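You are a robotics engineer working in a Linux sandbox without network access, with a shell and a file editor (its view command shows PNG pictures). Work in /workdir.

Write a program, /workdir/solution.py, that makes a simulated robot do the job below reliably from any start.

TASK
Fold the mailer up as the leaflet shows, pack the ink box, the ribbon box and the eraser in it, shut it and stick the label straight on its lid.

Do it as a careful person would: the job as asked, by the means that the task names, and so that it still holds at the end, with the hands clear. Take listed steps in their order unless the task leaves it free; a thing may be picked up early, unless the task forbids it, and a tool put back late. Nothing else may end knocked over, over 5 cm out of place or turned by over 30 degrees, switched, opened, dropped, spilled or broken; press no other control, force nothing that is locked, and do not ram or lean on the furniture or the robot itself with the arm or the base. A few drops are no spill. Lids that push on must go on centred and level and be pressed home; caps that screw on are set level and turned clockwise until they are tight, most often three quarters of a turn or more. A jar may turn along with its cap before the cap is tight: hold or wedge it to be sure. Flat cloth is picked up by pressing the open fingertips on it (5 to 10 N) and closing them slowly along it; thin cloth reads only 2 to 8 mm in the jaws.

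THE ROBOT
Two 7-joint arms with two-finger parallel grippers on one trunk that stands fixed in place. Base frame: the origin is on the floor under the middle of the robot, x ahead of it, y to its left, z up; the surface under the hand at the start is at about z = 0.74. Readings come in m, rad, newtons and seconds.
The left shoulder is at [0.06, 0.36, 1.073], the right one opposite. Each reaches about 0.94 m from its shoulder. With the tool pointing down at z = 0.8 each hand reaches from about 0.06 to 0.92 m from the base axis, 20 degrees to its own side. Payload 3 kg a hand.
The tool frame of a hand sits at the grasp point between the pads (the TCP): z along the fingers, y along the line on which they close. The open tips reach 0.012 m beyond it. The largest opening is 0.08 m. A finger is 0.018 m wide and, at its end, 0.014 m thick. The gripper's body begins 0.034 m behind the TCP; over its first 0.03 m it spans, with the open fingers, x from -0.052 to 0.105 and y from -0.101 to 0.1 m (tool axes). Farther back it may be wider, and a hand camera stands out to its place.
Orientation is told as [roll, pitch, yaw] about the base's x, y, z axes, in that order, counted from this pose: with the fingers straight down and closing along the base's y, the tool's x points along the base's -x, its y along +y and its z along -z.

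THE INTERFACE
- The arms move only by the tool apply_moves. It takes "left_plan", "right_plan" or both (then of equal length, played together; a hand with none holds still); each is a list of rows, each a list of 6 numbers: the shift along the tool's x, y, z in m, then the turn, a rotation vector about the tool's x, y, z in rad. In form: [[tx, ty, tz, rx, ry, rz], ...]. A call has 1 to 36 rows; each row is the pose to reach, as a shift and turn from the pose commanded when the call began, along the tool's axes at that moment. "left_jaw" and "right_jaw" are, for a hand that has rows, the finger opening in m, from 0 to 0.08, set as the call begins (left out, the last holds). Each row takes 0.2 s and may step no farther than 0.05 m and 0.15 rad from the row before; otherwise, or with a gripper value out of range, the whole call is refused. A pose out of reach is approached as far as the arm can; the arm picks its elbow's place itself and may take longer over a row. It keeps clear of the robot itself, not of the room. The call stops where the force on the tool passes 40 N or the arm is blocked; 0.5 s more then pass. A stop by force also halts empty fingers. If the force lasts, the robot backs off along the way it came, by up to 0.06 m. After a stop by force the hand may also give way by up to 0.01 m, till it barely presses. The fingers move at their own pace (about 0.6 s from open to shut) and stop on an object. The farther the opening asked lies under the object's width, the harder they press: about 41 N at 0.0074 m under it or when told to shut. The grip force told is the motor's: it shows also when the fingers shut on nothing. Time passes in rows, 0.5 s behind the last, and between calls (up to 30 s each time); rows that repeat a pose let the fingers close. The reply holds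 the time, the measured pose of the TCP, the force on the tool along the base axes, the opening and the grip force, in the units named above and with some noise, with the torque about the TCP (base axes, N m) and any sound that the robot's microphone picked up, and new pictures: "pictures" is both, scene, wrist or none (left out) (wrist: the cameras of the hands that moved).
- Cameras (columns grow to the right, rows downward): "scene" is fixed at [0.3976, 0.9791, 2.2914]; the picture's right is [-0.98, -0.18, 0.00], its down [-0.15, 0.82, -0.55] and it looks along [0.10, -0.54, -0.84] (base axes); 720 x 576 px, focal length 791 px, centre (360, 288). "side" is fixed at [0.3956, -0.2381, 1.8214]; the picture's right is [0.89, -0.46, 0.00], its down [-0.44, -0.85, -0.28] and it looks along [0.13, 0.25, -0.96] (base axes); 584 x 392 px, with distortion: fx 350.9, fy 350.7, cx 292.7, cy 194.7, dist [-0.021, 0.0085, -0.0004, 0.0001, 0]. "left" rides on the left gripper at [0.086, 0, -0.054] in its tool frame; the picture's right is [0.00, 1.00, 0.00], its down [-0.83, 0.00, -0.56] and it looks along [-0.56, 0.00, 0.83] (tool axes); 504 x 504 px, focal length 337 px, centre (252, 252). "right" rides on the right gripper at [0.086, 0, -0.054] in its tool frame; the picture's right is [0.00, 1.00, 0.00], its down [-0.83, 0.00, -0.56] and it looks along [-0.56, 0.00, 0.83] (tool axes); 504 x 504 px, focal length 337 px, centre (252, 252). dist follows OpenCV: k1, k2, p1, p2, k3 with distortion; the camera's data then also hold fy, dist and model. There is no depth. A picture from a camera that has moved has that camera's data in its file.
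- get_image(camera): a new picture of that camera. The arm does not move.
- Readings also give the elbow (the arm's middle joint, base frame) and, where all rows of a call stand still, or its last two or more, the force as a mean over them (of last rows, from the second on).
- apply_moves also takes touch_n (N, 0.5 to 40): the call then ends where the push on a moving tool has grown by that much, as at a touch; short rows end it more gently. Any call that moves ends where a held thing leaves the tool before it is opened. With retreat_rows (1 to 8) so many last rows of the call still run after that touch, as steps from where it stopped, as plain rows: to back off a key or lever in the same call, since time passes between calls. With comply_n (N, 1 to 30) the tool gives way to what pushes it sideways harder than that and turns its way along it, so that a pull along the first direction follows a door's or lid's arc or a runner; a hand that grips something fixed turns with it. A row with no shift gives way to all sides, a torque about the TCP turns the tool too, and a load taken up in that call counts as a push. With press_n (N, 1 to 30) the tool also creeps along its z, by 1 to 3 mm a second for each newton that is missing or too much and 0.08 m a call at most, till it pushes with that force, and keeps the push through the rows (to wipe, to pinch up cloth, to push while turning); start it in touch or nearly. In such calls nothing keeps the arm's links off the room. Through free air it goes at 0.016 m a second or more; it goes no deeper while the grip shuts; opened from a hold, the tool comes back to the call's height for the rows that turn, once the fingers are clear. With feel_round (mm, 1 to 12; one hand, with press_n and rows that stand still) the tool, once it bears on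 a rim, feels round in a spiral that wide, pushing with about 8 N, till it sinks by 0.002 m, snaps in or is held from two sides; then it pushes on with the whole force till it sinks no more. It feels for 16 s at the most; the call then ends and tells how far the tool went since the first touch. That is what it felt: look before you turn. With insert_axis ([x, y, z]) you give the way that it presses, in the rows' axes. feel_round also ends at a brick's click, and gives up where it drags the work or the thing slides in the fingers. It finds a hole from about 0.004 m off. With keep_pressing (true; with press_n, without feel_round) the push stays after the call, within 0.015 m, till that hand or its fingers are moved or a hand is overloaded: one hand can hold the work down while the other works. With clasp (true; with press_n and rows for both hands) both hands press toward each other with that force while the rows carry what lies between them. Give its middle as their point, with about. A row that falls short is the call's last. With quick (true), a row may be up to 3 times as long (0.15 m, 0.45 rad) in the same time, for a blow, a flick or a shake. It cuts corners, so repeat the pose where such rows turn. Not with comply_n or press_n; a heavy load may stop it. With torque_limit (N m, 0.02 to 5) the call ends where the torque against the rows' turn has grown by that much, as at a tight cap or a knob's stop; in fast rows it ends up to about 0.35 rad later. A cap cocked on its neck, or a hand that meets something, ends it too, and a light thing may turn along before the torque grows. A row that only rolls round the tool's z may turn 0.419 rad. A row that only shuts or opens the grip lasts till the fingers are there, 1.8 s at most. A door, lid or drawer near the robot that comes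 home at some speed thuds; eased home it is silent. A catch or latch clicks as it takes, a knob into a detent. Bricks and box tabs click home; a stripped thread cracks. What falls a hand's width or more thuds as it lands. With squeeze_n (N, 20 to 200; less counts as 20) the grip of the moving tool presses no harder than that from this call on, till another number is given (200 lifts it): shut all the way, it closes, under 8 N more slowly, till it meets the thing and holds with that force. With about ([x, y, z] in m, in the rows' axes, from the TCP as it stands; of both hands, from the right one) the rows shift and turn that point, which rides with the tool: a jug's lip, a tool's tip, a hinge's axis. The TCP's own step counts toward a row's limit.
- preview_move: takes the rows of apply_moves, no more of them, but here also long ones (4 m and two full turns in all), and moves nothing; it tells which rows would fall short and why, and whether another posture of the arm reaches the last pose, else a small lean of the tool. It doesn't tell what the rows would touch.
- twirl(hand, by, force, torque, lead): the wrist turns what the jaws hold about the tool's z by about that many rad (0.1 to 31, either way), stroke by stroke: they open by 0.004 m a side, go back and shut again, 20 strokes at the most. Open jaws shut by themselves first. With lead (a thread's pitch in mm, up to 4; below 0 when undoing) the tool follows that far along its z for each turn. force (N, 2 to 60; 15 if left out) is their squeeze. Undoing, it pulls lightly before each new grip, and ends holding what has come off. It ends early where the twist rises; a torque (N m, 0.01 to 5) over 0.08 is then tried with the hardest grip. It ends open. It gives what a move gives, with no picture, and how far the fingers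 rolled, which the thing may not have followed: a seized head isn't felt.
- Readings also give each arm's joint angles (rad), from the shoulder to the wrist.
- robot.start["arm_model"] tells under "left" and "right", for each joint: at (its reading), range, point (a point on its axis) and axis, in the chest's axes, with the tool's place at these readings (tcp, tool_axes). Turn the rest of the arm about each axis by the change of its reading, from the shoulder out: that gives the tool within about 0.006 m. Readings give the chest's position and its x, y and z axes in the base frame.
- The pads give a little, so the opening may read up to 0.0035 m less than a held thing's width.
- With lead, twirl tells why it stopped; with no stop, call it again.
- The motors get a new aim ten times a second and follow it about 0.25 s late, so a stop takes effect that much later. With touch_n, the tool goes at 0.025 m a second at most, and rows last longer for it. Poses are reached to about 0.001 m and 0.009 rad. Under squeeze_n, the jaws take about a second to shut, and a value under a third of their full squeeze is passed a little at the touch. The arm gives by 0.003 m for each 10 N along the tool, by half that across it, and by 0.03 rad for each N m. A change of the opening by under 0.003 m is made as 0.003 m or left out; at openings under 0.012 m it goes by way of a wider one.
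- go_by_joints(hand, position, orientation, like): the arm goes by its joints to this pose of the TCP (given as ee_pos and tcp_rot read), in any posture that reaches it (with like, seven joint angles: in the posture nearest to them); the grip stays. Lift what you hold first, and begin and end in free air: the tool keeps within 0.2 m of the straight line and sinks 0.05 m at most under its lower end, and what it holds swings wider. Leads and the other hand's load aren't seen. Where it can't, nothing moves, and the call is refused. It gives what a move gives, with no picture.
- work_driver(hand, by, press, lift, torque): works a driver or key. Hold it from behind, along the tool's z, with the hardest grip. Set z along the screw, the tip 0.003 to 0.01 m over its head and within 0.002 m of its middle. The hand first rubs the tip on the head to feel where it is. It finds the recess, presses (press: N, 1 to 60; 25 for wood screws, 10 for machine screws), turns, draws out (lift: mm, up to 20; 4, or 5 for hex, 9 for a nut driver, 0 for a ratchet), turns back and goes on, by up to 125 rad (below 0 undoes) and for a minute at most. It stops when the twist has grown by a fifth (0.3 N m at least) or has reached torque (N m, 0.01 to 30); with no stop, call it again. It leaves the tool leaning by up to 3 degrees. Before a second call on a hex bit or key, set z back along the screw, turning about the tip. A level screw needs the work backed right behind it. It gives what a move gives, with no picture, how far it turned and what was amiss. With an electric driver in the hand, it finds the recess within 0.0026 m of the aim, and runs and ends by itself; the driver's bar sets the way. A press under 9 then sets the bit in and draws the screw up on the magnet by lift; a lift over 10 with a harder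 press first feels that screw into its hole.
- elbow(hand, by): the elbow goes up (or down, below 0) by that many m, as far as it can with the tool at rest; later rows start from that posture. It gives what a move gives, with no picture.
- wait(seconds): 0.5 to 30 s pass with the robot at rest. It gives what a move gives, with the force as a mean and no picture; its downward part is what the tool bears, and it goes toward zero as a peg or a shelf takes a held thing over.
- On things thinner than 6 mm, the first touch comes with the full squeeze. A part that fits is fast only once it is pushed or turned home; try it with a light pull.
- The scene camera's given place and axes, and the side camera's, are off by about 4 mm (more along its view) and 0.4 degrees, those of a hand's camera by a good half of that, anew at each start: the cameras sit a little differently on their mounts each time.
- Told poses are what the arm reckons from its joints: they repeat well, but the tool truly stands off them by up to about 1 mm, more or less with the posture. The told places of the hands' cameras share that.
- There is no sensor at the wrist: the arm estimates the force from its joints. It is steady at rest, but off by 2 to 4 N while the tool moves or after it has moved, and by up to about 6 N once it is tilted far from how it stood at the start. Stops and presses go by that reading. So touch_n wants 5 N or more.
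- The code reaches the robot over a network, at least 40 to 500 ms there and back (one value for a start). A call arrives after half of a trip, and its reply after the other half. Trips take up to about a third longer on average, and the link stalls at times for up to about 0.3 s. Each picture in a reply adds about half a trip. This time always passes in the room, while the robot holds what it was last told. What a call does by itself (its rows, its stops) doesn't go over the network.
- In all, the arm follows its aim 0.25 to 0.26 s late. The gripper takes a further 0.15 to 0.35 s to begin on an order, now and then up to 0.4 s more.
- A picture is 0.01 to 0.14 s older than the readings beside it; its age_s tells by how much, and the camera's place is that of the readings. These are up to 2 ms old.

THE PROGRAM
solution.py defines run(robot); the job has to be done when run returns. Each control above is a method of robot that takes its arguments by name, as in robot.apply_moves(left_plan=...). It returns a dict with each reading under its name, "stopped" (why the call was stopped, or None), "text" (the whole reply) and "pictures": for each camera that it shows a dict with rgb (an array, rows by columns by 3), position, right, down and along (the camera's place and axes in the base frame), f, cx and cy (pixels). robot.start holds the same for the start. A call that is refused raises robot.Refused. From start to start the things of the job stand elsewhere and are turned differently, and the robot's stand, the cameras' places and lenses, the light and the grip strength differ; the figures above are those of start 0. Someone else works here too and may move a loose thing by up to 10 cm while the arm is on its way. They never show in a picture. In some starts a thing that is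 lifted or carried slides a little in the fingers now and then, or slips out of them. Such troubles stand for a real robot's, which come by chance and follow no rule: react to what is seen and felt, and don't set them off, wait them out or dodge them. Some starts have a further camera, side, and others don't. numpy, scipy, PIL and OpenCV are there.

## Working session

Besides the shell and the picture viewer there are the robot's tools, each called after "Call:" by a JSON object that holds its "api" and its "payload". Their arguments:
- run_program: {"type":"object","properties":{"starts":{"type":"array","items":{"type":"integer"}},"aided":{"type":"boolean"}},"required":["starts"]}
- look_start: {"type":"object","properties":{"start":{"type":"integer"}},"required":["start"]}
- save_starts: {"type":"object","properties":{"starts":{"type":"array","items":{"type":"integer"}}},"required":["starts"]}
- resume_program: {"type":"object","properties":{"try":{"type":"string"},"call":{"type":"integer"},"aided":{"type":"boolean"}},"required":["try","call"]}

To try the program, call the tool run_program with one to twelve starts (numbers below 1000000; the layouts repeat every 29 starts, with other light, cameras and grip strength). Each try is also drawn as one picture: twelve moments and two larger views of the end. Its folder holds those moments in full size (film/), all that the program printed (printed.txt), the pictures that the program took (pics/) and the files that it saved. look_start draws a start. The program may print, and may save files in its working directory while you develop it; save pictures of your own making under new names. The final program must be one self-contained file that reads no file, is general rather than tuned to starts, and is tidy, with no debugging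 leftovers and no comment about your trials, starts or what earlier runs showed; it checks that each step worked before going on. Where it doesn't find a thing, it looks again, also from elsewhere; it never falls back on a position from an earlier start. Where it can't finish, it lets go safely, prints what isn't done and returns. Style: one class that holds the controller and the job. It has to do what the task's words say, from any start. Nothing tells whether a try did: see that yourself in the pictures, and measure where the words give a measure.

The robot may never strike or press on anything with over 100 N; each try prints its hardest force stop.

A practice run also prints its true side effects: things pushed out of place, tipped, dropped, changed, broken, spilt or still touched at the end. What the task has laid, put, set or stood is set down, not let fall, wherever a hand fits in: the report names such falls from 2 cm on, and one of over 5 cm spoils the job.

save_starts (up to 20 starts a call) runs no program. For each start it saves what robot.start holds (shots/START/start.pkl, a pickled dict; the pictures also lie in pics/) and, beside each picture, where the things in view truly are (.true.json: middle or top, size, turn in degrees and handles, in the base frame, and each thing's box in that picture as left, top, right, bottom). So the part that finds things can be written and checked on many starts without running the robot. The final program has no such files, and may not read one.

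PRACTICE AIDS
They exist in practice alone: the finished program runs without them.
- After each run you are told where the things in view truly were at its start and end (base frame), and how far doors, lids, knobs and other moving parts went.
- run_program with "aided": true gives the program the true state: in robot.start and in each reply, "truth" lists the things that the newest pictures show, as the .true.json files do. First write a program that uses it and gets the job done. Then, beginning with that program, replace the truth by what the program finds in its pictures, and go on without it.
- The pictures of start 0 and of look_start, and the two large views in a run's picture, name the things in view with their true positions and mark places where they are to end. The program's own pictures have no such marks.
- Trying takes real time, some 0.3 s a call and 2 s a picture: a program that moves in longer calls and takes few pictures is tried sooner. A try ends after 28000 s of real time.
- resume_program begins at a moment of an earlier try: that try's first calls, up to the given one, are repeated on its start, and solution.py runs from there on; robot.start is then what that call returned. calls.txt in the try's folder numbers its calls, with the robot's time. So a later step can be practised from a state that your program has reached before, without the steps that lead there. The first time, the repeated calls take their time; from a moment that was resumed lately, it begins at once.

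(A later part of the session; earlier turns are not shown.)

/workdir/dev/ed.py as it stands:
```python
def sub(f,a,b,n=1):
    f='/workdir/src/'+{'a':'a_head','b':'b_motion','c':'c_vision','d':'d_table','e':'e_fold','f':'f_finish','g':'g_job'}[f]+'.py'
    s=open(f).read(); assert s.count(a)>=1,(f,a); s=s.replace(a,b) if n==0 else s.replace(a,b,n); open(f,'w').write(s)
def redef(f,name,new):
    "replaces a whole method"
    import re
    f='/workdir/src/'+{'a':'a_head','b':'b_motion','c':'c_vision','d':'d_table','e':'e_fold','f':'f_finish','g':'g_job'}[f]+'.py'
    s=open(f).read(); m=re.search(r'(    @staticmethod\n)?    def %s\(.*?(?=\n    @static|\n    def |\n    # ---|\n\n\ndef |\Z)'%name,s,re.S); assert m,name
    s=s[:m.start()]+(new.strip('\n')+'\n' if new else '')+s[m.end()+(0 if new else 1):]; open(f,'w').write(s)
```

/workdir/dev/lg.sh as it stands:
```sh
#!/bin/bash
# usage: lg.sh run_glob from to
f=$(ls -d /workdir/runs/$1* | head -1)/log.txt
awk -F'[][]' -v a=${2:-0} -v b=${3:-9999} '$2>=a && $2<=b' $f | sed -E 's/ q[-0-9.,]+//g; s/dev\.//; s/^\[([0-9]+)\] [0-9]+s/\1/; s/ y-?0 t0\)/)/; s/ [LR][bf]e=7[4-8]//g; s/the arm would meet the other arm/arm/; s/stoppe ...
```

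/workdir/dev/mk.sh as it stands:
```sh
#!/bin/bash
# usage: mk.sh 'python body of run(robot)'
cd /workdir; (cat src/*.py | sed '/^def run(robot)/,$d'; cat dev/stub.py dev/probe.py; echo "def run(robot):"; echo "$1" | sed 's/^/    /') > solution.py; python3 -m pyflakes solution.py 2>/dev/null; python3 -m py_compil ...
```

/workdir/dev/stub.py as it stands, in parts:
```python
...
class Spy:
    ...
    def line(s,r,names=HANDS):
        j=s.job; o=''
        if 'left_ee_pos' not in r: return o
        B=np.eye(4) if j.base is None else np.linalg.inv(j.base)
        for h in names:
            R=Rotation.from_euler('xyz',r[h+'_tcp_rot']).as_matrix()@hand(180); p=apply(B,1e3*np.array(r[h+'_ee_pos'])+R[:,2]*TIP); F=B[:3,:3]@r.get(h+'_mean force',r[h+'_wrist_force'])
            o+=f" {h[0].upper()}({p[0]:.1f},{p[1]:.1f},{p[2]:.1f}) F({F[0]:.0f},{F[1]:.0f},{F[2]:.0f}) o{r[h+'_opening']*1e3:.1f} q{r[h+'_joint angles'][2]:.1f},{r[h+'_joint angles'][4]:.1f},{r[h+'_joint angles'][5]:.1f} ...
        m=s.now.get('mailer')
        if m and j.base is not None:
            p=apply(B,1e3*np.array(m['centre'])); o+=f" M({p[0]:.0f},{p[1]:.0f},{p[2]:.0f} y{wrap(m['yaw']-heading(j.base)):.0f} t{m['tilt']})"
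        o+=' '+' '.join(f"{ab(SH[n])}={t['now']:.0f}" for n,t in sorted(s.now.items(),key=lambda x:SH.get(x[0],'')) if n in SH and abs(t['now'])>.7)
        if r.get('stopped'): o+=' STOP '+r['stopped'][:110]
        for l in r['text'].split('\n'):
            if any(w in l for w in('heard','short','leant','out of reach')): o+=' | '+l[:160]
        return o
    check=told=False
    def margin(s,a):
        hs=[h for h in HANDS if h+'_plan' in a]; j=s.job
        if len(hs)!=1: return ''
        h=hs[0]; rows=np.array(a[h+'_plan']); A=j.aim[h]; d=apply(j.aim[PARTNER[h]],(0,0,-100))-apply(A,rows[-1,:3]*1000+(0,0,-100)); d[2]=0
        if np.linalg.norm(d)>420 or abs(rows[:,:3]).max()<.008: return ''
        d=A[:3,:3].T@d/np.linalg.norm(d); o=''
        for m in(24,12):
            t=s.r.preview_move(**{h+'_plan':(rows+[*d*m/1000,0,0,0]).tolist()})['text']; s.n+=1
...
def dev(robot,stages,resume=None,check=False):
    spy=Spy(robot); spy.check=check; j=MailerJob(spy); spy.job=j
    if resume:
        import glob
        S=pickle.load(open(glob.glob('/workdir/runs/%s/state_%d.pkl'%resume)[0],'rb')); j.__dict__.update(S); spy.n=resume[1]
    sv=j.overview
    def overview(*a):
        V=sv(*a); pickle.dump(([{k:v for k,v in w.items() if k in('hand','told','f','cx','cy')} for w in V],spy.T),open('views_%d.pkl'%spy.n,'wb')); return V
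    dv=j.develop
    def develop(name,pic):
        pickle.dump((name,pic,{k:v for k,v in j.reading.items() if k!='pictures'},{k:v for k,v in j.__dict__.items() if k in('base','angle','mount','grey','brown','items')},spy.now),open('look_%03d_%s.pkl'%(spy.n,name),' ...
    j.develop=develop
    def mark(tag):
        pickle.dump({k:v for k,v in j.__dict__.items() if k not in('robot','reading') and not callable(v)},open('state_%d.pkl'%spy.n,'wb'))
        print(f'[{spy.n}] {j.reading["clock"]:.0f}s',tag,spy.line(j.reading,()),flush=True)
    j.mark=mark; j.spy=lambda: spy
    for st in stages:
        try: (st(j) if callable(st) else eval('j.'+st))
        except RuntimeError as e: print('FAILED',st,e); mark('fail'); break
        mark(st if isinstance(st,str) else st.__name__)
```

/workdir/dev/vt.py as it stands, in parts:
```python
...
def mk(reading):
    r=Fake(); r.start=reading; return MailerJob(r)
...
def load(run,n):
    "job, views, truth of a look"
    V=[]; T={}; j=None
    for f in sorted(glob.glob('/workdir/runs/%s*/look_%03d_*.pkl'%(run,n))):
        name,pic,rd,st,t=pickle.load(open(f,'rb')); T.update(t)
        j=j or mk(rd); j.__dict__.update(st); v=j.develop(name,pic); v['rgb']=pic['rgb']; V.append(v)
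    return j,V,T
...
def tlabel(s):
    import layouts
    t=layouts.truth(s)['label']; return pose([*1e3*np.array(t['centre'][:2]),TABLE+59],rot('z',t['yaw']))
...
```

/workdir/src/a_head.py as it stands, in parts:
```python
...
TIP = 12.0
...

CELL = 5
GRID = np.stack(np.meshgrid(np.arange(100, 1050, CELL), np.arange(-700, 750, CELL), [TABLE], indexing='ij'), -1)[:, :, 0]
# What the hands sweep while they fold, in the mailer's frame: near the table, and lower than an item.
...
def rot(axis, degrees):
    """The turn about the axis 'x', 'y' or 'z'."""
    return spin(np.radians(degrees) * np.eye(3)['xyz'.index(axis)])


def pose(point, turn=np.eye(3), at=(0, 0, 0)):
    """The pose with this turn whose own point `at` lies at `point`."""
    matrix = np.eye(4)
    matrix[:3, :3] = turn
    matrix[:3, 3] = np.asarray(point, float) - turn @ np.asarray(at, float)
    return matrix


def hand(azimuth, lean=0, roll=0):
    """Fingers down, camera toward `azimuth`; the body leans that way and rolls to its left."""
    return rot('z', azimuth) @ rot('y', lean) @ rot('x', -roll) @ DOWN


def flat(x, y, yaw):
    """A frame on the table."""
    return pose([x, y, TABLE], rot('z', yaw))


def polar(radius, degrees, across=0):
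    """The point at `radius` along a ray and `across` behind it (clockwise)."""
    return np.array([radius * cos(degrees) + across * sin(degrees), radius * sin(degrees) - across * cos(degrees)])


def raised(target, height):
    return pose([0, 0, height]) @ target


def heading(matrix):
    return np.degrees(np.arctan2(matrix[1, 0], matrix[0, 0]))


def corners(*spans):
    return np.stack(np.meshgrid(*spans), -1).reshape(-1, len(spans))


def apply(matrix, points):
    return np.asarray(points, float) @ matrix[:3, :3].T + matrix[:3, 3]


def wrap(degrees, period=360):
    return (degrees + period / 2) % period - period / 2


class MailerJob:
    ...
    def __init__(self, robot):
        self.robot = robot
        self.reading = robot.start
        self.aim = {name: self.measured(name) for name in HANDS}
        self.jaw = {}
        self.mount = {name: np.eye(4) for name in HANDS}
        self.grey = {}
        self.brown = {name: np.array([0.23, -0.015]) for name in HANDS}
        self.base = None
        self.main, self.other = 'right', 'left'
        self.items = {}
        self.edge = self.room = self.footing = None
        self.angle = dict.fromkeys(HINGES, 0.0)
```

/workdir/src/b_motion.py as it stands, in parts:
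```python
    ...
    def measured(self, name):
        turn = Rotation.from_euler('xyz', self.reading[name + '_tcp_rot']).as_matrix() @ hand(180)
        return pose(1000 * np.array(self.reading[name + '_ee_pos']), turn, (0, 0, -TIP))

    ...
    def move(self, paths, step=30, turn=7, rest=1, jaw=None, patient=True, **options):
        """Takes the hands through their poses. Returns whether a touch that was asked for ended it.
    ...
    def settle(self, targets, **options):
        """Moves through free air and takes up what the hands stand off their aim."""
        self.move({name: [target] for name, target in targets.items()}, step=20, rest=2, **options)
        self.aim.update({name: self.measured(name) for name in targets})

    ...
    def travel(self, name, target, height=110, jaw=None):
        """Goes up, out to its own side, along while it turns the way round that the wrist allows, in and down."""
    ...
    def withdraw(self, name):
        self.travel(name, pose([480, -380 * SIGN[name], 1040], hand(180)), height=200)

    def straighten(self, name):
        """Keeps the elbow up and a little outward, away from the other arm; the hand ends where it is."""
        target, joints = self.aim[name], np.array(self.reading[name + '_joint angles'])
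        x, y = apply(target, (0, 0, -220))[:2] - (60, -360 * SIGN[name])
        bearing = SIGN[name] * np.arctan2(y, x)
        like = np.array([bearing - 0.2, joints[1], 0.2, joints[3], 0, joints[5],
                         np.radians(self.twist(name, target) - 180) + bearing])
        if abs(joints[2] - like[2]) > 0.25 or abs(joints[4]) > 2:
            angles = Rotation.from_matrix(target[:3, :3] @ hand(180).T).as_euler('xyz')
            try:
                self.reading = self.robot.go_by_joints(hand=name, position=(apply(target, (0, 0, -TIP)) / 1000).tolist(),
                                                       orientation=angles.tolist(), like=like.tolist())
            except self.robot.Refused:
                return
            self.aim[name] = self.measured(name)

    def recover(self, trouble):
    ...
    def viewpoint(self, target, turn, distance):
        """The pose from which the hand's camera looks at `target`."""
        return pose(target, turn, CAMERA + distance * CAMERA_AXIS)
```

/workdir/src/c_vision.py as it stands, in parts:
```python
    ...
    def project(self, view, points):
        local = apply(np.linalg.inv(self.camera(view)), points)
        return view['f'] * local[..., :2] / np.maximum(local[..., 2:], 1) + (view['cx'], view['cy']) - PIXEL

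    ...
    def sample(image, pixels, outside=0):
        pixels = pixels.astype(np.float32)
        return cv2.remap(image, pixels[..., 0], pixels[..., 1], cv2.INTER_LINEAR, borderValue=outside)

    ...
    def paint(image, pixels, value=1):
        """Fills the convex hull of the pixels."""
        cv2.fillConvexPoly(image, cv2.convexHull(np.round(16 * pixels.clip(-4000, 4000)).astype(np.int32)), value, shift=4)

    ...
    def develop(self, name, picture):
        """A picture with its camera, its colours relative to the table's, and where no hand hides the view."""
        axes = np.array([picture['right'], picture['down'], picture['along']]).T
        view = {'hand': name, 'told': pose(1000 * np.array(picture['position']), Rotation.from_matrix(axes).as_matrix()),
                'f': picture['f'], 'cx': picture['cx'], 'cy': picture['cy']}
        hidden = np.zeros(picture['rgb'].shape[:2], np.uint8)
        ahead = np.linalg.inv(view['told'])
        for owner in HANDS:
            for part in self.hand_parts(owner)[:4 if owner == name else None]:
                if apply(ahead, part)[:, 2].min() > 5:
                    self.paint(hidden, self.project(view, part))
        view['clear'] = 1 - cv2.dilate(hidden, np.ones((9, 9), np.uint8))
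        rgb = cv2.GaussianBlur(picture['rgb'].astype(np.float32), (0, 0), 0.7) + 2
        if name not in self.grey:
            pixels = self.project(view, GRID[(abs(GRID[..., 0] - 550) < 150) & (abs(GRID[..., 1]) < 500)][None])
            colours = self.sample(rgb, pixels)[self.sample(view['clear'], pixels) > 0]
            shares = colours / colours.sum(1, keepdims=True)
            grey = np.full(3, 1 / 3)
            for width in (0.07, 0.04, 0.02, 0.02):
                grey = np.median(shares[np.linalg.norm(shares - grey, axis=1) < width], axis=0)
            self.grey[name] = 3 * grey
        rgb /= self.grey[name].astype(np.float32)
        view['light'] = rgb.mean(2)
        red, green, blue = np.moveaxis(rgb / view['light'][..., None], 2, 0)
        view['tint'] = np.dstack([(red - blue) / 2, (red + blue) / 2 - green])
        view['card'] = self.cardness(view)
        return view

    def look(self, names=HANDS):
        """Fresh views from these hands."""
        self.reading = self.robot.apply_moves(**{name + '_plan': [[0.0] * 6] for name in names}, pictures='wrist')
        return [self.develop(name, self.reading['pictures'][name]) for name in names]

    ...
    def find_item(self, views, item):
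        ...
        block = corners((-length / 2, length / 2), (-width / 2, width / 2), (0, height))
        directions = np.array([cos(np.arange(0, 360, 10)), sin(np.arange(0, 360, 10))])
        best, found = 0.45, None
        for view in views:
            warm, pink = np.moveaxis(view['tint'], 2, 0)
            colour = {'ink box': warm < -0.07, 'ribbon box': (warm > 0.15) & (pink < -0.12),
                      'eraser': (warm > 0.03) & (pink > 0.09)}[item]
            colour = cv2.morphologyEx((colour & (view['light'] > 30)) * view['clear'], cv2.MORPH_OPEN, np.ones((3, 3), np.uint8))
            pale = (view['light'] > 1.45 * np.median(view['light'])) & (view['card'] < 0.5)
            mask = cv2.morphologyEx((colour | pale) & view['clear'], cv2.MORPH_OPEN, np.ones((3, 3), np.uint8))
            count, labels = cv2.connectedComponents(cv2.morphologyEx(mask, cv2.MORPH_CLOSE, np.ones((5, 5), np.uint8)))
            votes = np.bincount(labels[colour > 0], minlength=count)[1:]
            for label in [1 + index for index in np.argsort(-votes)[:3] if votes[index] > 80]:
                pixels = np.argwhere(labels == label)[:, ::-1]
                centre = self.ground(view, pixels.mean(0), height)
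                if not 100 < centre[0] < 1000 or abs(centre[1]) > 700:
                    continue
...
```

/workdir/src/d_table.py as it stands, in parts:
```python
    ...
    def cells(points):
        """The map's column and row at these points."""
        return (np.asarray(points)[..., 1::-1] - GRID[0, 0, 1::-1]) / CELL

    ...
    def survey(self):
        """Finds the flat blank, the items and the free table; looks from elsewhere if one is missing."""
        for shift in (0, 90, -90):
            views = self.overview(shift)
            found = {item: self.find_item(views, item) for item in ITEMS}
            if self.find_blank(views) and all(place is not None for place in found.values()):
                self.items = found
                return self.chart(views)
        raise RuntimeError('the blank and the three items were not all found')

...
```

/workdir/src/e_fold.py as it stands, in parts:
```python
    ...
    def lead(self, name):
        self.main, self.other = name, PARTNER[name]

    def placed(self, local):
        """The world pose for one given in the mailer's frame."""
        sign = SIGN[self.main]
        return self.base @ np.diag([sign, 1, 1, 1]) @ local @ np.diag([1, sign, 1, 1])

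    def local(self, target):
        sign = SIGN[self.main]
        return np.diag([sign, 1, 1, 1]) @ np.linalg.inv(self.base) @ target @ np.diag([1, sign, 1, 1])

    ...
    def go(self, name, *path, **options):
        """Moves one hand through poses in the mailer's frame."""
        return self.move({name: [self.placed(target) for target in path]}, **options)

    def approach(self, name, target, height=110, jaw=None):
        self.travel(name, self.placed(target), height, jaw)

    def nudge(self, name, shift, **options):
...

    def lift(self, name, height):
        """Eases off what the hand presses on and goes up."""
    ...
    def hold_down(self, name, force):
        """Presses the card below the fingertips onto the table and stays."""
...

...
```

```bash
cd /workdir/dev
cat > ../src/f_label.py <<'E'
    # ---------------------------------------------------------------- the label
    # Its frame has the origin in its middle and y along its length, toward the feeder's roll.

    def label_contrast(self, views, place, depth):
        """How much brighter the label's rim is than its surroundings, were it in this place."""
        sides = [(normal, along * np.array([normal[1], normal[0], 0])) for normal in np.r_[np.eye(3)[:2], -np.eye(3)[:2]]
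                 for along in np.linspace(-0.9, 0.9, 16)]
        lines = apply(place, [[(normal + along) * (30, 40, 0) + offset * depth * normal for offset in (-1, -0.5, 0.5, 1)]
                              for normal, along in sides])
        steps = []
        for view in views:
            pixels = self.project(view, lines)
            light = self.sample(view['light'], pixels) / view['level']
            steps.append(light @ (0.5, 0.5, -0.5, -0.5) * self.sample(view['clear'], pixels).all(1))
        return np.mean(steps)

    def fit_label(self, views, place):
        """The label's frame near `place` and in its plane, or None if there is no label."""
        for depth in (12, 6, 3, 1.5):
            place = climb(lambda guess: self.label_contrast(views, guess, depth), place, (depth / 3, depth / 8))
        self.mark('label contrast %.2f' % self.label_contrast(views, place, 3))
        return place if self.label_contrast(views, place, 3) > 0.4 else None

    def spot_label(self, views):
        """Where on the table something looks most like the white label between the feeder's dark cheeks."""
        pixels = [self.project(view, GRID + (0, 0, FEEDER)) for view in views]
        seen = sum(self.sample(view['clear'], at) for view, at in zip(views, pixels))
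        shade = sum(self.sample(np.clip(2 * np.log(view['light'] / view['level']), -1, 1) * view['clear'], at)
                    for view, at in zip(views, pixels))
        shade = (shade / np.maximum(seen, 1)).astype(np.float32)
        best, found, middle = -np.inf, None, 22
        for yaw in range(0, 360, 10):
            template = np.zeros((2 * middle + 1,) * 2)
            for weight, across, along in ((1, (-26, 26), (-36, 36)), (0.4, (-28, 28), (54, 76)), (-0.4, (-30, 30), (-56, -47)),
                                          (-0.5, (36, 43), (-5, 45)), (-0.5, (-43, -36), (-5, 45))):
                part = np.zeros_like(template)
                self.paint(part, self.cells(apply(flat(*GRID[middle, middle, :2], yaw), corners(across, along, [0]))))
                template += weight * part / part.sum()
            score = cv2.filter2D(shade, -1, template, borderType=cv2.BORDER_CONSTANT)
            if score.max() > best:
                best, found = score.max(), raised(flat(*GRID.reshape(-1, 3)[score.argmax(), :2], yaw), FEEDER)
        self.mark('label spot %.2f' % best)
        return found

    def find_label(self):
        """Finds the label on its feeder from close by; looks over the table again if it isn't there."""
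        for shift in (None, 0, -90, 90):
            if shift is not None:
                self.label = self.spot_label(self.overview(shift))
            self.withdraw('left')
            self.travel('right', self.viewpoint(self.label[:3, 3], hand(180, -20), 250), height=200, jaw=80)
            found = self.fit_label(self.look(['right']), self.label)
            if found is not None:
                self.label = found
                return
        raise RuntimeError('the label was not found')

    def reach(self, name, *path, **options):
        """Follows the path through free air; goes by the joints where the wrist can't follow."""
        try:
            self.move({name: list(path)}, **options)
        except RuntimeError as trouble:
            if 'out of reach' not in str(trouble):
                raise
            self.swing(name, path[-1])

    def peel_label(self):
        """Slips the slanted jaws over the label's free end, pinches it and peels it off upward."""
        def tips(y, z):
            for slant in range(45, 0, -1):
                target = self.label @ pose([0, y, z - FEEDER], hand(0, 0, -slant))
                if np.linalg.norm(apply(target, (0, 0, -219)) - (60, -360, 1073)) > 182:
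                    break
            return target

        self.find_label()
        self.travel('right', self.label @ pose([0, -45, 150 - FEEDER], hand(0)), height=150, jaw=20)
        self.reach('right', tips(-50, 130), turn=5)
        self.settle({'right': tips(-54, 80)})
        self.move({'right': [tips(-50, 59), tips(-27, 59), tips(-28, 62)]}, step=6, rest=2)
        self.move({'right': [self.aim['right']]}, jaw=0, rest=5)
        self.mark('pinched')
        self.move({'right': [tips(-33, 68), tips(-44, 90), tips(-52, 120), tips(-52, 160)]}, step=6)
        self.mark('peeled')

    def lay_label(self):
        """Sets the label's far edge on the lid, lays the rest down and lets go while the left hand holds it on."""
        self.lead('right')
        slant = hand(0, 0, -45)
        upright = np.array([[1, 0, 0], [0, 0, -1], [0, 1, 0]])
        self.reach('right', self.placed(pose([20, -20, 165], slant)), turn=5)
        self.settle({'right': self.placed(pose([20, -10, 130], slant))})
        nominal = self.aim['right'] @ pose([0, 0, 28], upright)
        self.approach('left', self.viewpoint((20, 10, 110), hand(90, 10), 250), height=230, jaw=80)
        held = self.fit_label(self.look(['left']), nominal)
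        if held is None:
            raise RuntimeError('the label is not in the jaws')
        offset = np.linalg.inv(nominal) @ held
        free = 68 + offset[1, 3]
        self.mark('held %s %.1f' % (offset[:2, 3].round(1), heading(offset)))
        square = np.linalg.inv(self.aim['right']) @ nominal @ pose([0, offset[1, 3], 0]) @ np.linalg.inv(held) @ self.aim['right']

        def tips(angle, slack):
            y, z = polar(free - slack, 180 - angle)
            return pose([20, 40 + y, 59.5 + z], slant) @ square

        self.go('left', pose([20, 75, 130], hand(90, 35)), jaw=20)
        self.go('right', raised(tips(45, 0), 8), tips(45, 0), tips(36, 0.5), tips(26, 1), tips(16, 1.5), tips(11, 2), step=4, rest=2)
        self.mark('laid')
        self.go('left', pose([20, 50, 85], hand(90, 35)), pose([20, 27, 70], hand(90, 35)), step=15, rest=2)
        self.hold_down('left', 9)
        self.nudge('right', (0, 0, 2), jaw=6, rest=4)
        self.go('right', *[pose([0, *shift]) @ self.local(self.aim['right']) for shift in ((-6, 4), (-14, 7), (-24, 11), (-48, 30))], step=6)
        self.mark('released')
        self.lift('left', 60)
        self.reach('right', self.placed(pose([230, -50, 190], hand(0))), turn=5)
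        self.straighten('right')

    def rub_label(self):
        """Presses the label on along its length, and checks how it lies."""
        self.lead('left')
        self.approach('left', pose([-20, 31, 75], hand(0)), jaw=0)
        for y in (26, 0, -26):
            self.go('left', pose([-20, y, 68], hand(0)), rest=2)
            self.hold_down('left', 10)
            self.lift('left', 8)
        self.travel('left', self.base @ self.viewpoint((20, 0, 60), hand(180, -20), 250), jaw=80)
        found = self.fit_label(self.look(['left']), self.base @ pose([20, 0, 59.5]))
        if found is None:
            raise RuntimeError('the label is not on the lid')
        found = np.linalg.inv(self.base) @ found
        self.mark('label at %s %.1f' % (found[:2, 3].round(1), heading(found)))
        if abs(heading(found)) > 5 or (abs(found[:2, 3]) > (50, 10)).any():
            raise RuntimeError('the label is not straight on the lid')

E
python3 - <<'E'
from ed import *
sub('a','''def wrap(''','''def climb(score, place, steps):
    """The frame in the plane of `place` with the best score nearby, by ever smaller shifts and turns."""
    for step in steps:
        moves = [pose([x, y, 0], rot('z', yaw)) for x, y, yaw in step * np.r_[np.eye(3), -np.eye(3)]]
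        for _ in range(15):
            best = max([place] + [place @ move for move in moves], key=score)
            if best is place:
                break
            place = best
    return place


def wrap(''')
sub('a',"CELL = 5\n","FEEDER = 59\n\nCELL = 5\n"); sub('a',"17)}\n\nFEEDER","17)}\nFEEDER")
sub('b',"self.edge = self.room = self.footing = None","self.label = self.edge = self.room = self.footing = None")
sub('c',"        view['light'] = rgb.mean(2)\n","        view['light'] = rgb.mean(2)\n        view['level'] = np.median(view['light'])\n")
sub('c',"1.45 * np.median(view['light'])","1.45 * view['level']")
sub('d',"                self.items = found\n","                self.items, self.label = found, self.spot_label(views)\n")
sub('b','''            angles = Rotation.from_matrix(target[:3, :3] @ hand(180).T).as_euler('xyz')
            try:
                self.reading = self.robot.go_by_joints(hand=name, position=(apply(target, (0, 0, -TIP)) / 1000).tolist(),
                                                       orientation=angles.tolist(), like=like.tolist())
            except self.robot.Refused:
                return
            self.aim[name] = self.measured(name)
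''','''            self.swing(name, target, like=like.tolist())

    def swing(self, name, target, **options):
        """Goes to the pose by the joints, if that can be done."""
        angles = Rotation.from_matrix(target[:3, :3] @ hand(180).T).as_euler('xyz')
        try:
            self.reading = self.robot.go_by_joints(hand=name, position=(apply(target, (0, 0, -TIP)) / 1000).tolist(),
                                                   orientation=angles.tolist(), **options)
        except self.robot.Refused:
            return
        self.aim[name] = self.measured(name)
''')
E
sed -i "s/'f':'f_finish',/'f':'f_finish','l':'f_label',/" ed.py
python3 - <<'E'
s=open('/workdir/dev/stub.py').read()
s=s.replace("        o+=' '+' '.join(f\"{ab","""        t=s.now.get('label')
        if t and s.lab and j.base is not None:
            F=np.linalg.inv(j.label) if np.linalg.norm(1e3*np.array(t['centre'])-j.label[:3,3])<100 else B; p=apply(F,1e3*np.array(t['centre'])); o+=f" LAB({p[0]:.0f},{p[1]:.0f},{p[2]:.0f} y{wrap(t['yaw']+heading(F)):.0f} t{t['tilt']})"
        o+=' '+' '.join(f\"{ab""").replace("check=told=False","check=told=lab=False")
s=s.replace("    j.mark=mark;","""    fl=j.find_label
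    def find_label(): spy.lab=True; fl()
    j.find_label=find_label
    j.mark=mark;""")
open('/workdir/dev/stub.py','w').write(s)
E
cat > ../tmp/t.py <<'E'
exec(open('/workdir/dev/vt.py').read())
for r,s in(('081_start0',0),('081_start1',1),('081_start16',16),('079_start2',2),('079_start10',10),('079_start20',20),('079_start25',25)):
    V=[]; j=None
    for f in sorted(glob.glob('/workdir/runs/%s/look_*.pkl'%r))[:4]:
        name,pic,rd,*_=pickle.load(open(f,'rb')); j=j or mk(rd); j.reading=rd; V.append(j.develop(name,pic))
    j.mark=lambda t:print(t,end=' '); t0=time.time(); F=j.spot_label(V); G=j.fit_label(V,F); T=np.linalg.inv(tlabel(s))
    print(s,[(np.round((T@X)[:2,3]),round(yaw(T@X))) for X in(F,G) if X is not None],round(time.time()-t0,1))
E
python3 ../tmp/t.py
```

```text
Traceback (most recent call last):
  File "<stdin>", line 16, in <module>
  File "/workdir/dev/ed.py", line 3, in sub
    s=open(f).read(); assert s.count(a)>=1,(f,a); s=s.replace(a,b) if n==0 else s.replace(a,b,n); open(f,'w').write(s)
                             ^^^^^^^^^^^^^
AssertionError: ('/workdir/src/b_motion.py', 'self.edge = self.room = self.footing = None')
Traceback (most recent call last):
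  File "/workdir/dev/../tmp/t.py", line 6, in <module>
    j.mark=lambda t:print(t,end=' '); t0=time.time(); F=j.spot_label(V); G=j.fit_label(V,F); T=np.linalg.inv(tlabel(s))
                                                        ~~~~~~~~~~~~^^^
  File "<string>", line 1293, in spot_label
  File "<string>", line 1293, in <genexpr>
KeyError: 'level'
```

```bash
cd /workdir/dev; python3 - <<'E'
from ed import *
sub('a',"self.edge = self.room = self.footing = None","self.label = self.edge = self.room = self.footing = None")
sub('c',"        view['light'] = rgb.mean(2)\n","        view['light'] = rgb.mean(2)\n        view['level'] = np.median(view['light'])\n")
sub('c',"1.45 * np.median(view['light'])","1.45 * view['level']")
sub('d',"                self.items = found\n","                self.items, self.label = found, self.spot_label(views)\n")
sub('b','''            angles = Rotation.from_matrix(target[:3, :3] @ hand(180).T).as_euler('xyz')
            try:
                self.reading = self.robot.go_by_joints(hand=name, position=(apply(target, (0, 0, -TIP)) / 1000).tolist(),
                                                       orientation=angles.tolist(), like=like.tolist())
            except self.robot.Refused:
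                return
            self.aim[name] = self.measured(name)
''','''            self.swing(name, target, like=like.tolist())

    def swing(self, name, target, **options):
        """Goes to the pose by the joints, if that can be done."""
        angles = Rotation.from_matrix(target[:3, :3] @ hand(180).T).as_euler('xyz')
        try:
            self.reading = self.robot.go_by_joints(hand=name, position=(apply(target, (0, 0, -TIP)) / 1000).tolist(),
                                                   orientation=angles.tolist(), **options)
        except self.robot.Refused:
            return
        self.aim[name] = self.measured(name)
''')
E
python3 ../tmp/t.py
```

```text
label spot 2.19 label contrast 0.50 0 [(array([-5.,  1.]), -5), (array([-3.,  1.]), 0)] 0.3
label spot 2.14 label contrast 0.20 1 [(array([-1., 45.]), -179)] 0.4
label spot 2.16 label contrast 0.41 16 [(array([-1.,  3.]), -1), (array([1., 2.]), 1)] 0.4
label spot 2.34 label contrast 0.25 2 [(array([-3., 45.]), 178)] 0.3
label spot 2.10 label contrast 0.56 10 [(array([-0.,  2.]), 0), (array([-0.,  5.]), 0)] 0.4
label spot 2.11 label contrast 0.41 20 [(array([2., 5.]), -3), (array([2., 3.]), 0)] 0.4
label spot 2.00 label contrast 0.49 25 [(array([0., 2.]), -5), (array([ 0., -0.]), -1)] 0.4
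```

```bash
cd /workdir/dev; python3 - <<'E'
from ed import *
sub('l',"for yaw in range(0, 360, 10):","for yaw in range(-160, -19, 7):")
sub('l',"place, 3) > 0.4 else","place, 3) > 0.3 else")
sub('l','''"""Where on the table something looks most like the white label between the feeder's dark cheeks."""''','''"""Where something looks most like the white label between the dark cheeks of a feeder that faces the robot."""''')
E
cat > probe.py <<'E'
def fix(j):
    j.label=raised(flat(650,-260,-83),59)
E
./mk.sh 'dev(robot,[fix,"peel_label()","lay_label()","rub_label()"],check=True,resume=("092_start16",644))'
```

```text
(no output)
```

Call:
{"api": "resume_program", "payload": {"try": "092_start16", "call": 644, "aided": true}}

```text
start 16: the program ran to its end; ended at 1054 s after 72 calls; force stops 0; side effects: none; picture: runs/094_start16/film.png
truly, at the start (base frame, m): mailer middle [0.454, -0.014, 0.741], turned -85.0 degrees; ink box middle [0.584, 0.256, 0.749], turned -146.0 degrees; mailer inside top [0.458, -0.014, 0.743], turned -85.0 degrees; ribbon box middle [0.611, 0.391, 0.748], turned 67.0 degrees; eraser middle [0.57, -0.343, 0.748], turned -16.0 degrees; label middle [0.652, -0.262, 0.799], turned -79.0 degrees; label feeder middle [0.689, -0.254, 0.775], turned -79.0 degrees; mailer right lid wing middle [0.621, -0.103, 0.741], turned to 0.0 degrees (shut 90.0, open 0.0); mailer right back ear middle [0.542, -0.12, 0.741], turned to 0.0 degrees (shut 90.0, open 0.0); mailer right inner wall middle [0.469, -0.198, 0.741], turned to -0.0 degrees (shut 90.0, open 0.0); mailer left lid wing middle [0.604, 0.101, 0.741], turned to 0.0 degrees (shut 90.0, open 0.0); mailer right wall top middle [0.467, -0.168, 0.741],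 turned to -0.0 degrees (shut 90.0, open 0.0); leaflet middle [0.882, -0.057, 0.873], turned -95.0 degrees; mailer left back ear middle [0.523, 0.104, 0.741], turned to 0.0 degrees (shut 90.0, open 0.0); mailer right outer wall middle [0.464, -0.136, 0.741], turned to -0.0 degrees (shut 90.0, open 0.0); mailer left inner wall middle [0.439, 0.17, 0.741], turned to -0.0 degrees (shut 90.0, open 0.0)
truly, at the end (base frame, m): label middle [0.487, 0.059, 0.798], turned -85.0 degrees; mailer lid middle [0.483, 0.079, 0.796], turned to 91.2 degrees (shut 90.0, open 0.0); mailer right wall top middle [0.491, -0.011, 0.799], turned to 87.1 degrees (shut 90.0, open 0.0); mailer right lid wing middle [0.492, -0.002, 0.776], turned to 90.7 degrees (shut 90.0, open 0.0); mailer left wall top middle [0.474, 0.169, 0.799], turned to 87.3 degrees (shut 90.0, open 0.0); mailer back wall middle [0.534, 0.084, 0.77], turned to 91.2 degrees (shut 90.0, open 0.0); mailer tuck flap middle [0.434, 0.074, 0.769], turned to 88.3 degrees (shut 90.0, open 0.0); mailer front wall middle [0.431, 0.074, 0.77], turned to 89.3 degrees (shut 90.0, open 0.0); mailer right inner wall middle [0.491, -0.007, 0.771], turned to 92.2 degrees (shut 90.0, open 0.0); mailer right outer wall middle [0.492, -0.014, 0.77], turned to 89.5 degrees (shut 90.0, open 0.0); mailer left lid wing middle [0.476, 0.156, 0.776], turned to 103.2 degrees (shut 90.0, open 0.0); mailer left inner wall middle [0.475, 0.165, 0.771], turned to 91.9 degrees (shut 90.0, open 0.0); mailer left outer wall middle [0.474, 0.172, 0.77], turned to 89.5 degrees (shut 90.0, open 0.0); label feeder middle [0.689, -0.254, 0.775], turned -79.0 degrees; leaflet middle [0.882, -0.057, 0.873], turned -95.0 degrees
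truly, parts that move: mailer right lid wing turns from 90 (shut) to 0 (open) degrees: 0 at the start, 0 to 90.8 on the way, 90.7 at the end; mailer right back ear turns from 90 (shut) to 0 (open) degrees: 0 at the start, 0 to 0 on the way, 0 at the end; mailer right inner wall turns from 90 (shut) to 0 (open) degrees: -0 at the start, -0 to 92.2 on the way, 92.2 at the end; mailer left lid wing turns from 90 (shut) to 0 (open) degrees: 0 at the start, 0 to 103.6 on the way, 103.2 at the end; mailer right wall top turns from 90 (shut) to 0 (open) degrees: -0 at the start, -0 to 87.5 on the way, 87.1 at the end; mailer left back ear turns from 90 (shut) to 0 (open) degrees: 0 at the start, 0 to 0 on the way, 0 at the end; mailer right outer wall turns from 90 (shut) to 0 (open) degrees: -0 at the start, -0 to 90.4 on the way, 89.5 at the end; mailer left inner wall turns from 90 (shut) to 0 (open) degrees: -0 at the start, -0 to 91.9 on the way, 91.9 at the end
[644] 943s fix  M(-0,-2,1 y0 t0) back=91 Li=92 Lo=90 Lr=88 Lw=103 lid=91 Ri=92 Ro=90 Rr=87 Rw=91
[650] 954s label contrast 1.01  M(-0,-2,1 y0 t0) LAB(2,2,0 y4 t0) Lo=90 Lr=88 Lw=103 lid=91 Ri=92 Ro=90 Rr=87 Rw=91
[656] 969s pinched  M(-0,-2,1 y0 t0) LAB(-0,2,8 y-0 t1) back=91 Lo=90 Lr=88 Lw=103 Ri=92 Ro=90 Rr=87 Rw=91
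[657] 974s peeled  M(-0,-2,1 y0 t0) LAB(-0,-34,79 y1 t49) Lo=90 Lr=88 Lw=103 lid=91 Ri=92 Ro=90 Rr=87 Rw=91
[657] 974s peel_label()  M(-0,-2,1 y0 t0) LAB(-0,-34,79 y1 t49) Lo=90 Lr=88 Lw=103 lid=91 Ri=92 Ro=90 Rr=87 Rw=91
[666] 987s label contrast 0.50  M(-0,-2,1 y0 t0) LAB(21,7,108 y0 t49) back=91 front=90 Lr=88 Lw=103 lid=91 Ri=92 Ro=90 Rr=87 Rw=91 tuck=88
[666] 987s held [-0.  0.] 0.8  M(-0,-2,1 y0 t0) LAB(21,7,108 y0 t49) back=91 front=90 Lr=88 Lw=103 lid=91 Ri=92 Ro=90 Rr=87 Rw=91 tuck=88
[670] 993s laid  M(-1,-2,1 y-1 t0) LAB(19,4,70 y-1 t1) back=91 front=90 Lr=88 Lw=103 lid=91 Ri=92 Ro=90 Rr=87 Rw=91 tuck=88
[677] 1004s released  M(-0,-2,1 y-1 t0) LAB(20,-0,58 y-1 t2) back=91 front=90 Lr=87 Lw=103 lid=92 Ri=92 Ro=90 Rr=87 Rw=91 tuck=88
[683] 1014s lay_label()  M(-0,-2,1 y-1 t0) LAB(20,-0,60 y-1 t1) back=91 front=90 Lr=87 Lw=103 lid=90 Ri=92 Ro=90 Rr=87 Rw=91 tuck=90
[716] 1054s label contrast 0.86  M(-0,-1,1 y-1 t0) LAB(20,1,58 y-1 t2) back=91 front=89 Lr=87 Lw=103 lid=91 Ri=92 Ro=90 Rr=87 Rw=91 tuck=88
[716] 1054s label at [20.   1.1] -1.2  M(-0,-1,1 y-1 t0) LAB(20,1,58 y-1 t2) back=91 front=89 Lr=87 Lw=103 lid=91 Ri=92 Ro=90 Rr=87 Rw=91 tuck=88
[716] 1054s rub_label()  M(-0,-1,1 y-1 t0) LAB(20,1,58 y-1 t2) back=91 front=89 Lr=87 Lw=103 lid=91 Ri=92 Ro=90 Rr=87 Rw=91 tuck=88
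```

```bash
cd /workdir; cat > dev/lc.sh <<'E'
#!/bin/bash
# compact log without latched-wall angles
/workdir/dev/lg.sh $1 $2 $3 400 | sed -E 's/ (back|front|[LR](be|fe|i|o|r))=(8[6-9]|9[0-2])//g' | grep -v -E ' (watch|overview)\.' | cut -c1-${4:-150}
E
chmod +x dev/lc.sh; dev/lc.sh 094 645 800 | sed -E 's/ (lid|Lw|Rw|tuck)=-?[0-9]+//g'
```

```text
645 withdraw.travel L(-300.4,26.4,299.6) F(2,-0,1) o80.0 M(-0,-2,1) LAB(2,2,0 y4 t0)
646 withdraw.travel L(-300.0,26.4,299.5) F(2,0,1) o80.0 M(-0,-2,1) LAB(2,2,0 y4 t0)
647 find_label.travel R(353.8,128.6,210.0) F(-1,1,-2) o79.6 M(-0,-2,1) LAB(2,2,0 y4 t0)
648 straighten.swing R(353.6,128.9,209.9) F(-1,0,-3) o79.6 M(-0,-2,1) LAB(2,2,0 y4 t0)
649 find_label.travel R(353.6,128.7,211.2) F(-1,0,-3) o79.6 M(-0,-2,1) LAB(2,2,0 y4 t0)
650 find_label.look R(353.7,128.8,211.2) F(-1,-0,-3) o79.6 M(-0,-2,1) LAB(2,2,0 y4 t0)
651 peel_label.travel R(359.7,89.6,149.5) F(2,0,0) o19.9 M(-0,-2,1) LAB(-0,-1,0 y-0 t0)
652 peel_label.travel R(360.0,90.0,149.4) F(2,0,-1) o19.9 M(-0,-2,1) LAB(-0,-1,0 y-0 t0)
653 peel_label.reach R(360.6,83.6,130.2) F(2,3,2) o19.9 M(-0,-2,1) LAB(-0,-1,0 y-0 t0)
654 peel_label.settle R(360.8,80.4,80.3) F(2,2,2) o19.9 M(-0,-2,1) LAB(-0,-1,0 y-0 t0)
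655 peel_label R(358.0,105.9,62.3) F(4,2,1) o19.9 M(-0,-2,1) LAB(-0,-1,1 y-0 t0)
656 peel_label R(357.8,108.0,67.6) F(2,6,10) o1.6 M(-0,-2,1) LAB(-0,2,8 y-0 t1)
657 peel_label R(360.6,82.1,159.9) F(3,3,-1) o0.4 M(-0,-2,1) LAB(-0,-34,79 y1 t49)
659 lay_label.reach R(20.0,-22.2,164.9) F(5,4,0) o0.4 M(-0,-2,1) LAB(20,-3,143 y0 t50)
661 lay_label.settle R(20.3,-11.6,129.6) F(2,3,1) o0.4 M(-0,-2,1) LAB(21,7,108 y0 t49)
663 approach.travel L(-248.0,114.1,239.7) F(-0,-0,-1) o80.0 M(-0,-2,1) LAB(21,7,108 y0 t49)
665 approach.travel L(20.2,87.3,239.2) F(1,-1,-1) o80.0 M(-0,-2,1) LAB(21,7,108 y0 t49)
666 lay_label.look L(20.0,87.2,239.3) F(0,-1,-1) o80.0 M(-0,-2,1) LAB(21,7,108 y0 t49)
668 lay_label L(20.1,74.6,130.5) F(2,-1,-3) o19.9 M(-0,-2,1) LAB(21,7,108 y0 t49)
670 lay_label R(19.1,-24.1,72.3) F(0,4,1) o0.4 M(-1,-2,1 y-1 t0) LAB(19,4,70 y-1 t1)
672 lay_label L(19.9,27.3,70.3) F(2,-1,-4) o19.9 M(-1,-2,1 y-1 t0) LAB(19,4,70 y-1 t1)
673 feel.nudge L(20.1,27.4,65.8) F(-0,-2,6) o19.9 M(-0,-2,1 y-1 t0) LAB(19,4,70 y-1 t2)
674 hold_down.nudge L(20.1,27.5,65.8) F(0,-2,6) o19.9 M(-0,-2,1 y-1 t0) LAB(19,4,70 y-1 t2)
675 lay_label.nudge R(19.1,-24.8,74.7) F(1,5,-0) o6.6 M(-0,-2,1 y-1 t0) LAB(19,4,68 y-1 t1)
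677 lay_label R(19.4,-72.3,105.2) F(3,3,1) o6.6 M(-0,-2,1 y-1 t0) LAB(20,-0,58 y-1 t2)
678 lay_label.lift L(20.4,27.4,68.6) F(2,1,-4) o19.9 M(-0,-2,1 y-1 t0) LAB(20,-0,60 y-1 t1)
680 lift.settle L(20.0,27.3,125.6) F(1,-1,-2) o19.9 M(-0,-2,1 y-1 t0) LAB(20,-0,60 y-1 t1)
682 lay_label.reach R(230.0,-51.0,190.2) F(1,1,-0) o6.6 M(-0,-2,1 y-1 t0) LAB(20,-0,60 y-1 t1)
683 straighten.swing R(230.1,-50.1,190.0) F(-1,0,-2) o6.6 M(-0,-2,1 y-1 t0) LAB(20,-0,60 y-1 t1)
685 approach.travel L(-41.7,37.7,110.6) F(1,-1,1) o0.0 M(-0,-2,1 y-1 t0) LAB(20,-0,60 y-1 t1)
687 approach.travel L(20.2,31.1,75.5) F(0,-1,1) o0.0 M(-0,-2,1 y-1 t0) LAB(20,-0,60 y-1 t1)
688 rub_label L(20.1,26.1,67.5) F(0,-1,1) o0.0 M(-0,-2,1 y-1 t0) LAB(20,-0,60 y-1 t1)
689 feel.nudge L(20.0,26.1,60.5) F(-1,-2,3) o0.0 M(-0,-2,1 y-1 t0) LAB(20,-0,60 y-1 t0)
690 feel.nudge L(20.1,26.3,60.0) F(-2,-5,10) o0.0 M(-0,-2,1 y-1 t0) LAB(20,1,58 y-1 t2)
691 hold_down.nudge L(20.1,26.3,60.0) F(-1,-5,14) o0.0 M(-0,-2,1 y-1 t0) LAB(20,1,58 y-1 t2)
693 rub_label.lift L(20.1,26.3,63.3) F(0,-2,1) o0.0 M(-0,-2,1 y-1 t0) LAB(20,1,63 y-1 t4)
694 lift.settle L(20.0,25.9,67.4) F(0,-2,-1) o0.0 M(-0,-2,1 y-1 t0) LAB(20,1,65 y-1 t6)
696 rub_label L(19.9,0.6,68.3) F(-0,-1,0) o0.0 M(-0,-2,1 y-1 t0) LAB(20,1,65 y-1 t6)
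697 feel.nudge L(20.2,0.3,61.3) F(-1,-1,1) o0.0 M(-0,-2,1 y-1 t0) LAB(20,1,61 y-1 t0)
698 feel.nudge L(20.1,0.0,59.0) F(-2,-3,7) o0.0 M(-0,-1,1 y-1 t0) LAB(20,1,58 y-1 t2)
699 feel.nudge L(20.1,0.0,58.9) F(-3,-4,10) o0.0 M(-0,-1,1 y-1 t0) LAB(20,1,58 y-1 t2)
700 hold_down.nudge L(20.2,0.0,58.8) F(-3,-5,12) o0.0 M(-0,-1,1 y-1 t0) LAB(20,1,58 y-1 t2)
702 rub_label.lift L(21.0,0.4,62.2) F(1,-2,1) o0.0 M(-0,-1,1 y-1 t0) LAB(20,1,58 y-1 t2)
703 lift.settle L(21.0,0.3,66.9) F(1,-1,1) o0.0 M(-0,-1,1 y-1 t0) LAB(20,1,58 y-1 t2)
705 rub_label L(18.8,-25.6,68.2) F(1,-2,-0) o0.0 M(-0,-1,1 y-1 t0) LAB(20,1,58 y-1 t2)
706 feel.nudge L(19.4,-26.1,60.1) F(0,0,1) o0.0 M(-0,-1,1 y-1 t0) LAB(20,1,58 y-1 t2)
707 feel.nudge L(19.6,-26.0,57.8) F(-1,-2,4) o0.0 M(-0,-1,1 y-1 t0) LAB(20,1,58 y-1 t3)
708 feel.nudge L(19.7,-25.8,57.3) F(-2,-4,10) o0.0 M(-0,-1,1 y-1 t0) LAB(20,1,58 y-1 t3)
709 hold_down.nudge L(19.7,-25.8,57.3) F(-1,-4,12) o0.0 M(-0,-1,1 y-1 t0) LAB(20,1,58 y-1 t3)
710 rub_label.lift L(19.4,-25.4,60.0) F(1,-2,0) o0.0 M(-0,-1,1 y-1 t0) LAB(20,1,58 y-1 t2)
711 lift.settle L(19.2,-25.5,65.6) F(0,-1,-1) o0.0 M(-0,-1,1 y-1 t0) LAB(20,1,58 y-1 t2)
713 rub_label.travel L(-46.0,6.8,211.4) F(1,-1,1) o79.6 M(-0,-1,1 y-1 t0) LAB(20,1,58 y-1 t2)
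715 rub_label.travel L(17.7,0.5,211.0) F(2,0,-1) o79.6 M(-0,-1,1 y-1 t0) LAB(20,1,58 y-1 t2)
716 rub_label.look L(17.6,0.5,211.1) F(2,1,-1) o79.6 M(-0,-1,1 y-1 t0) LAB(20,1,58 y-1 t2)
```

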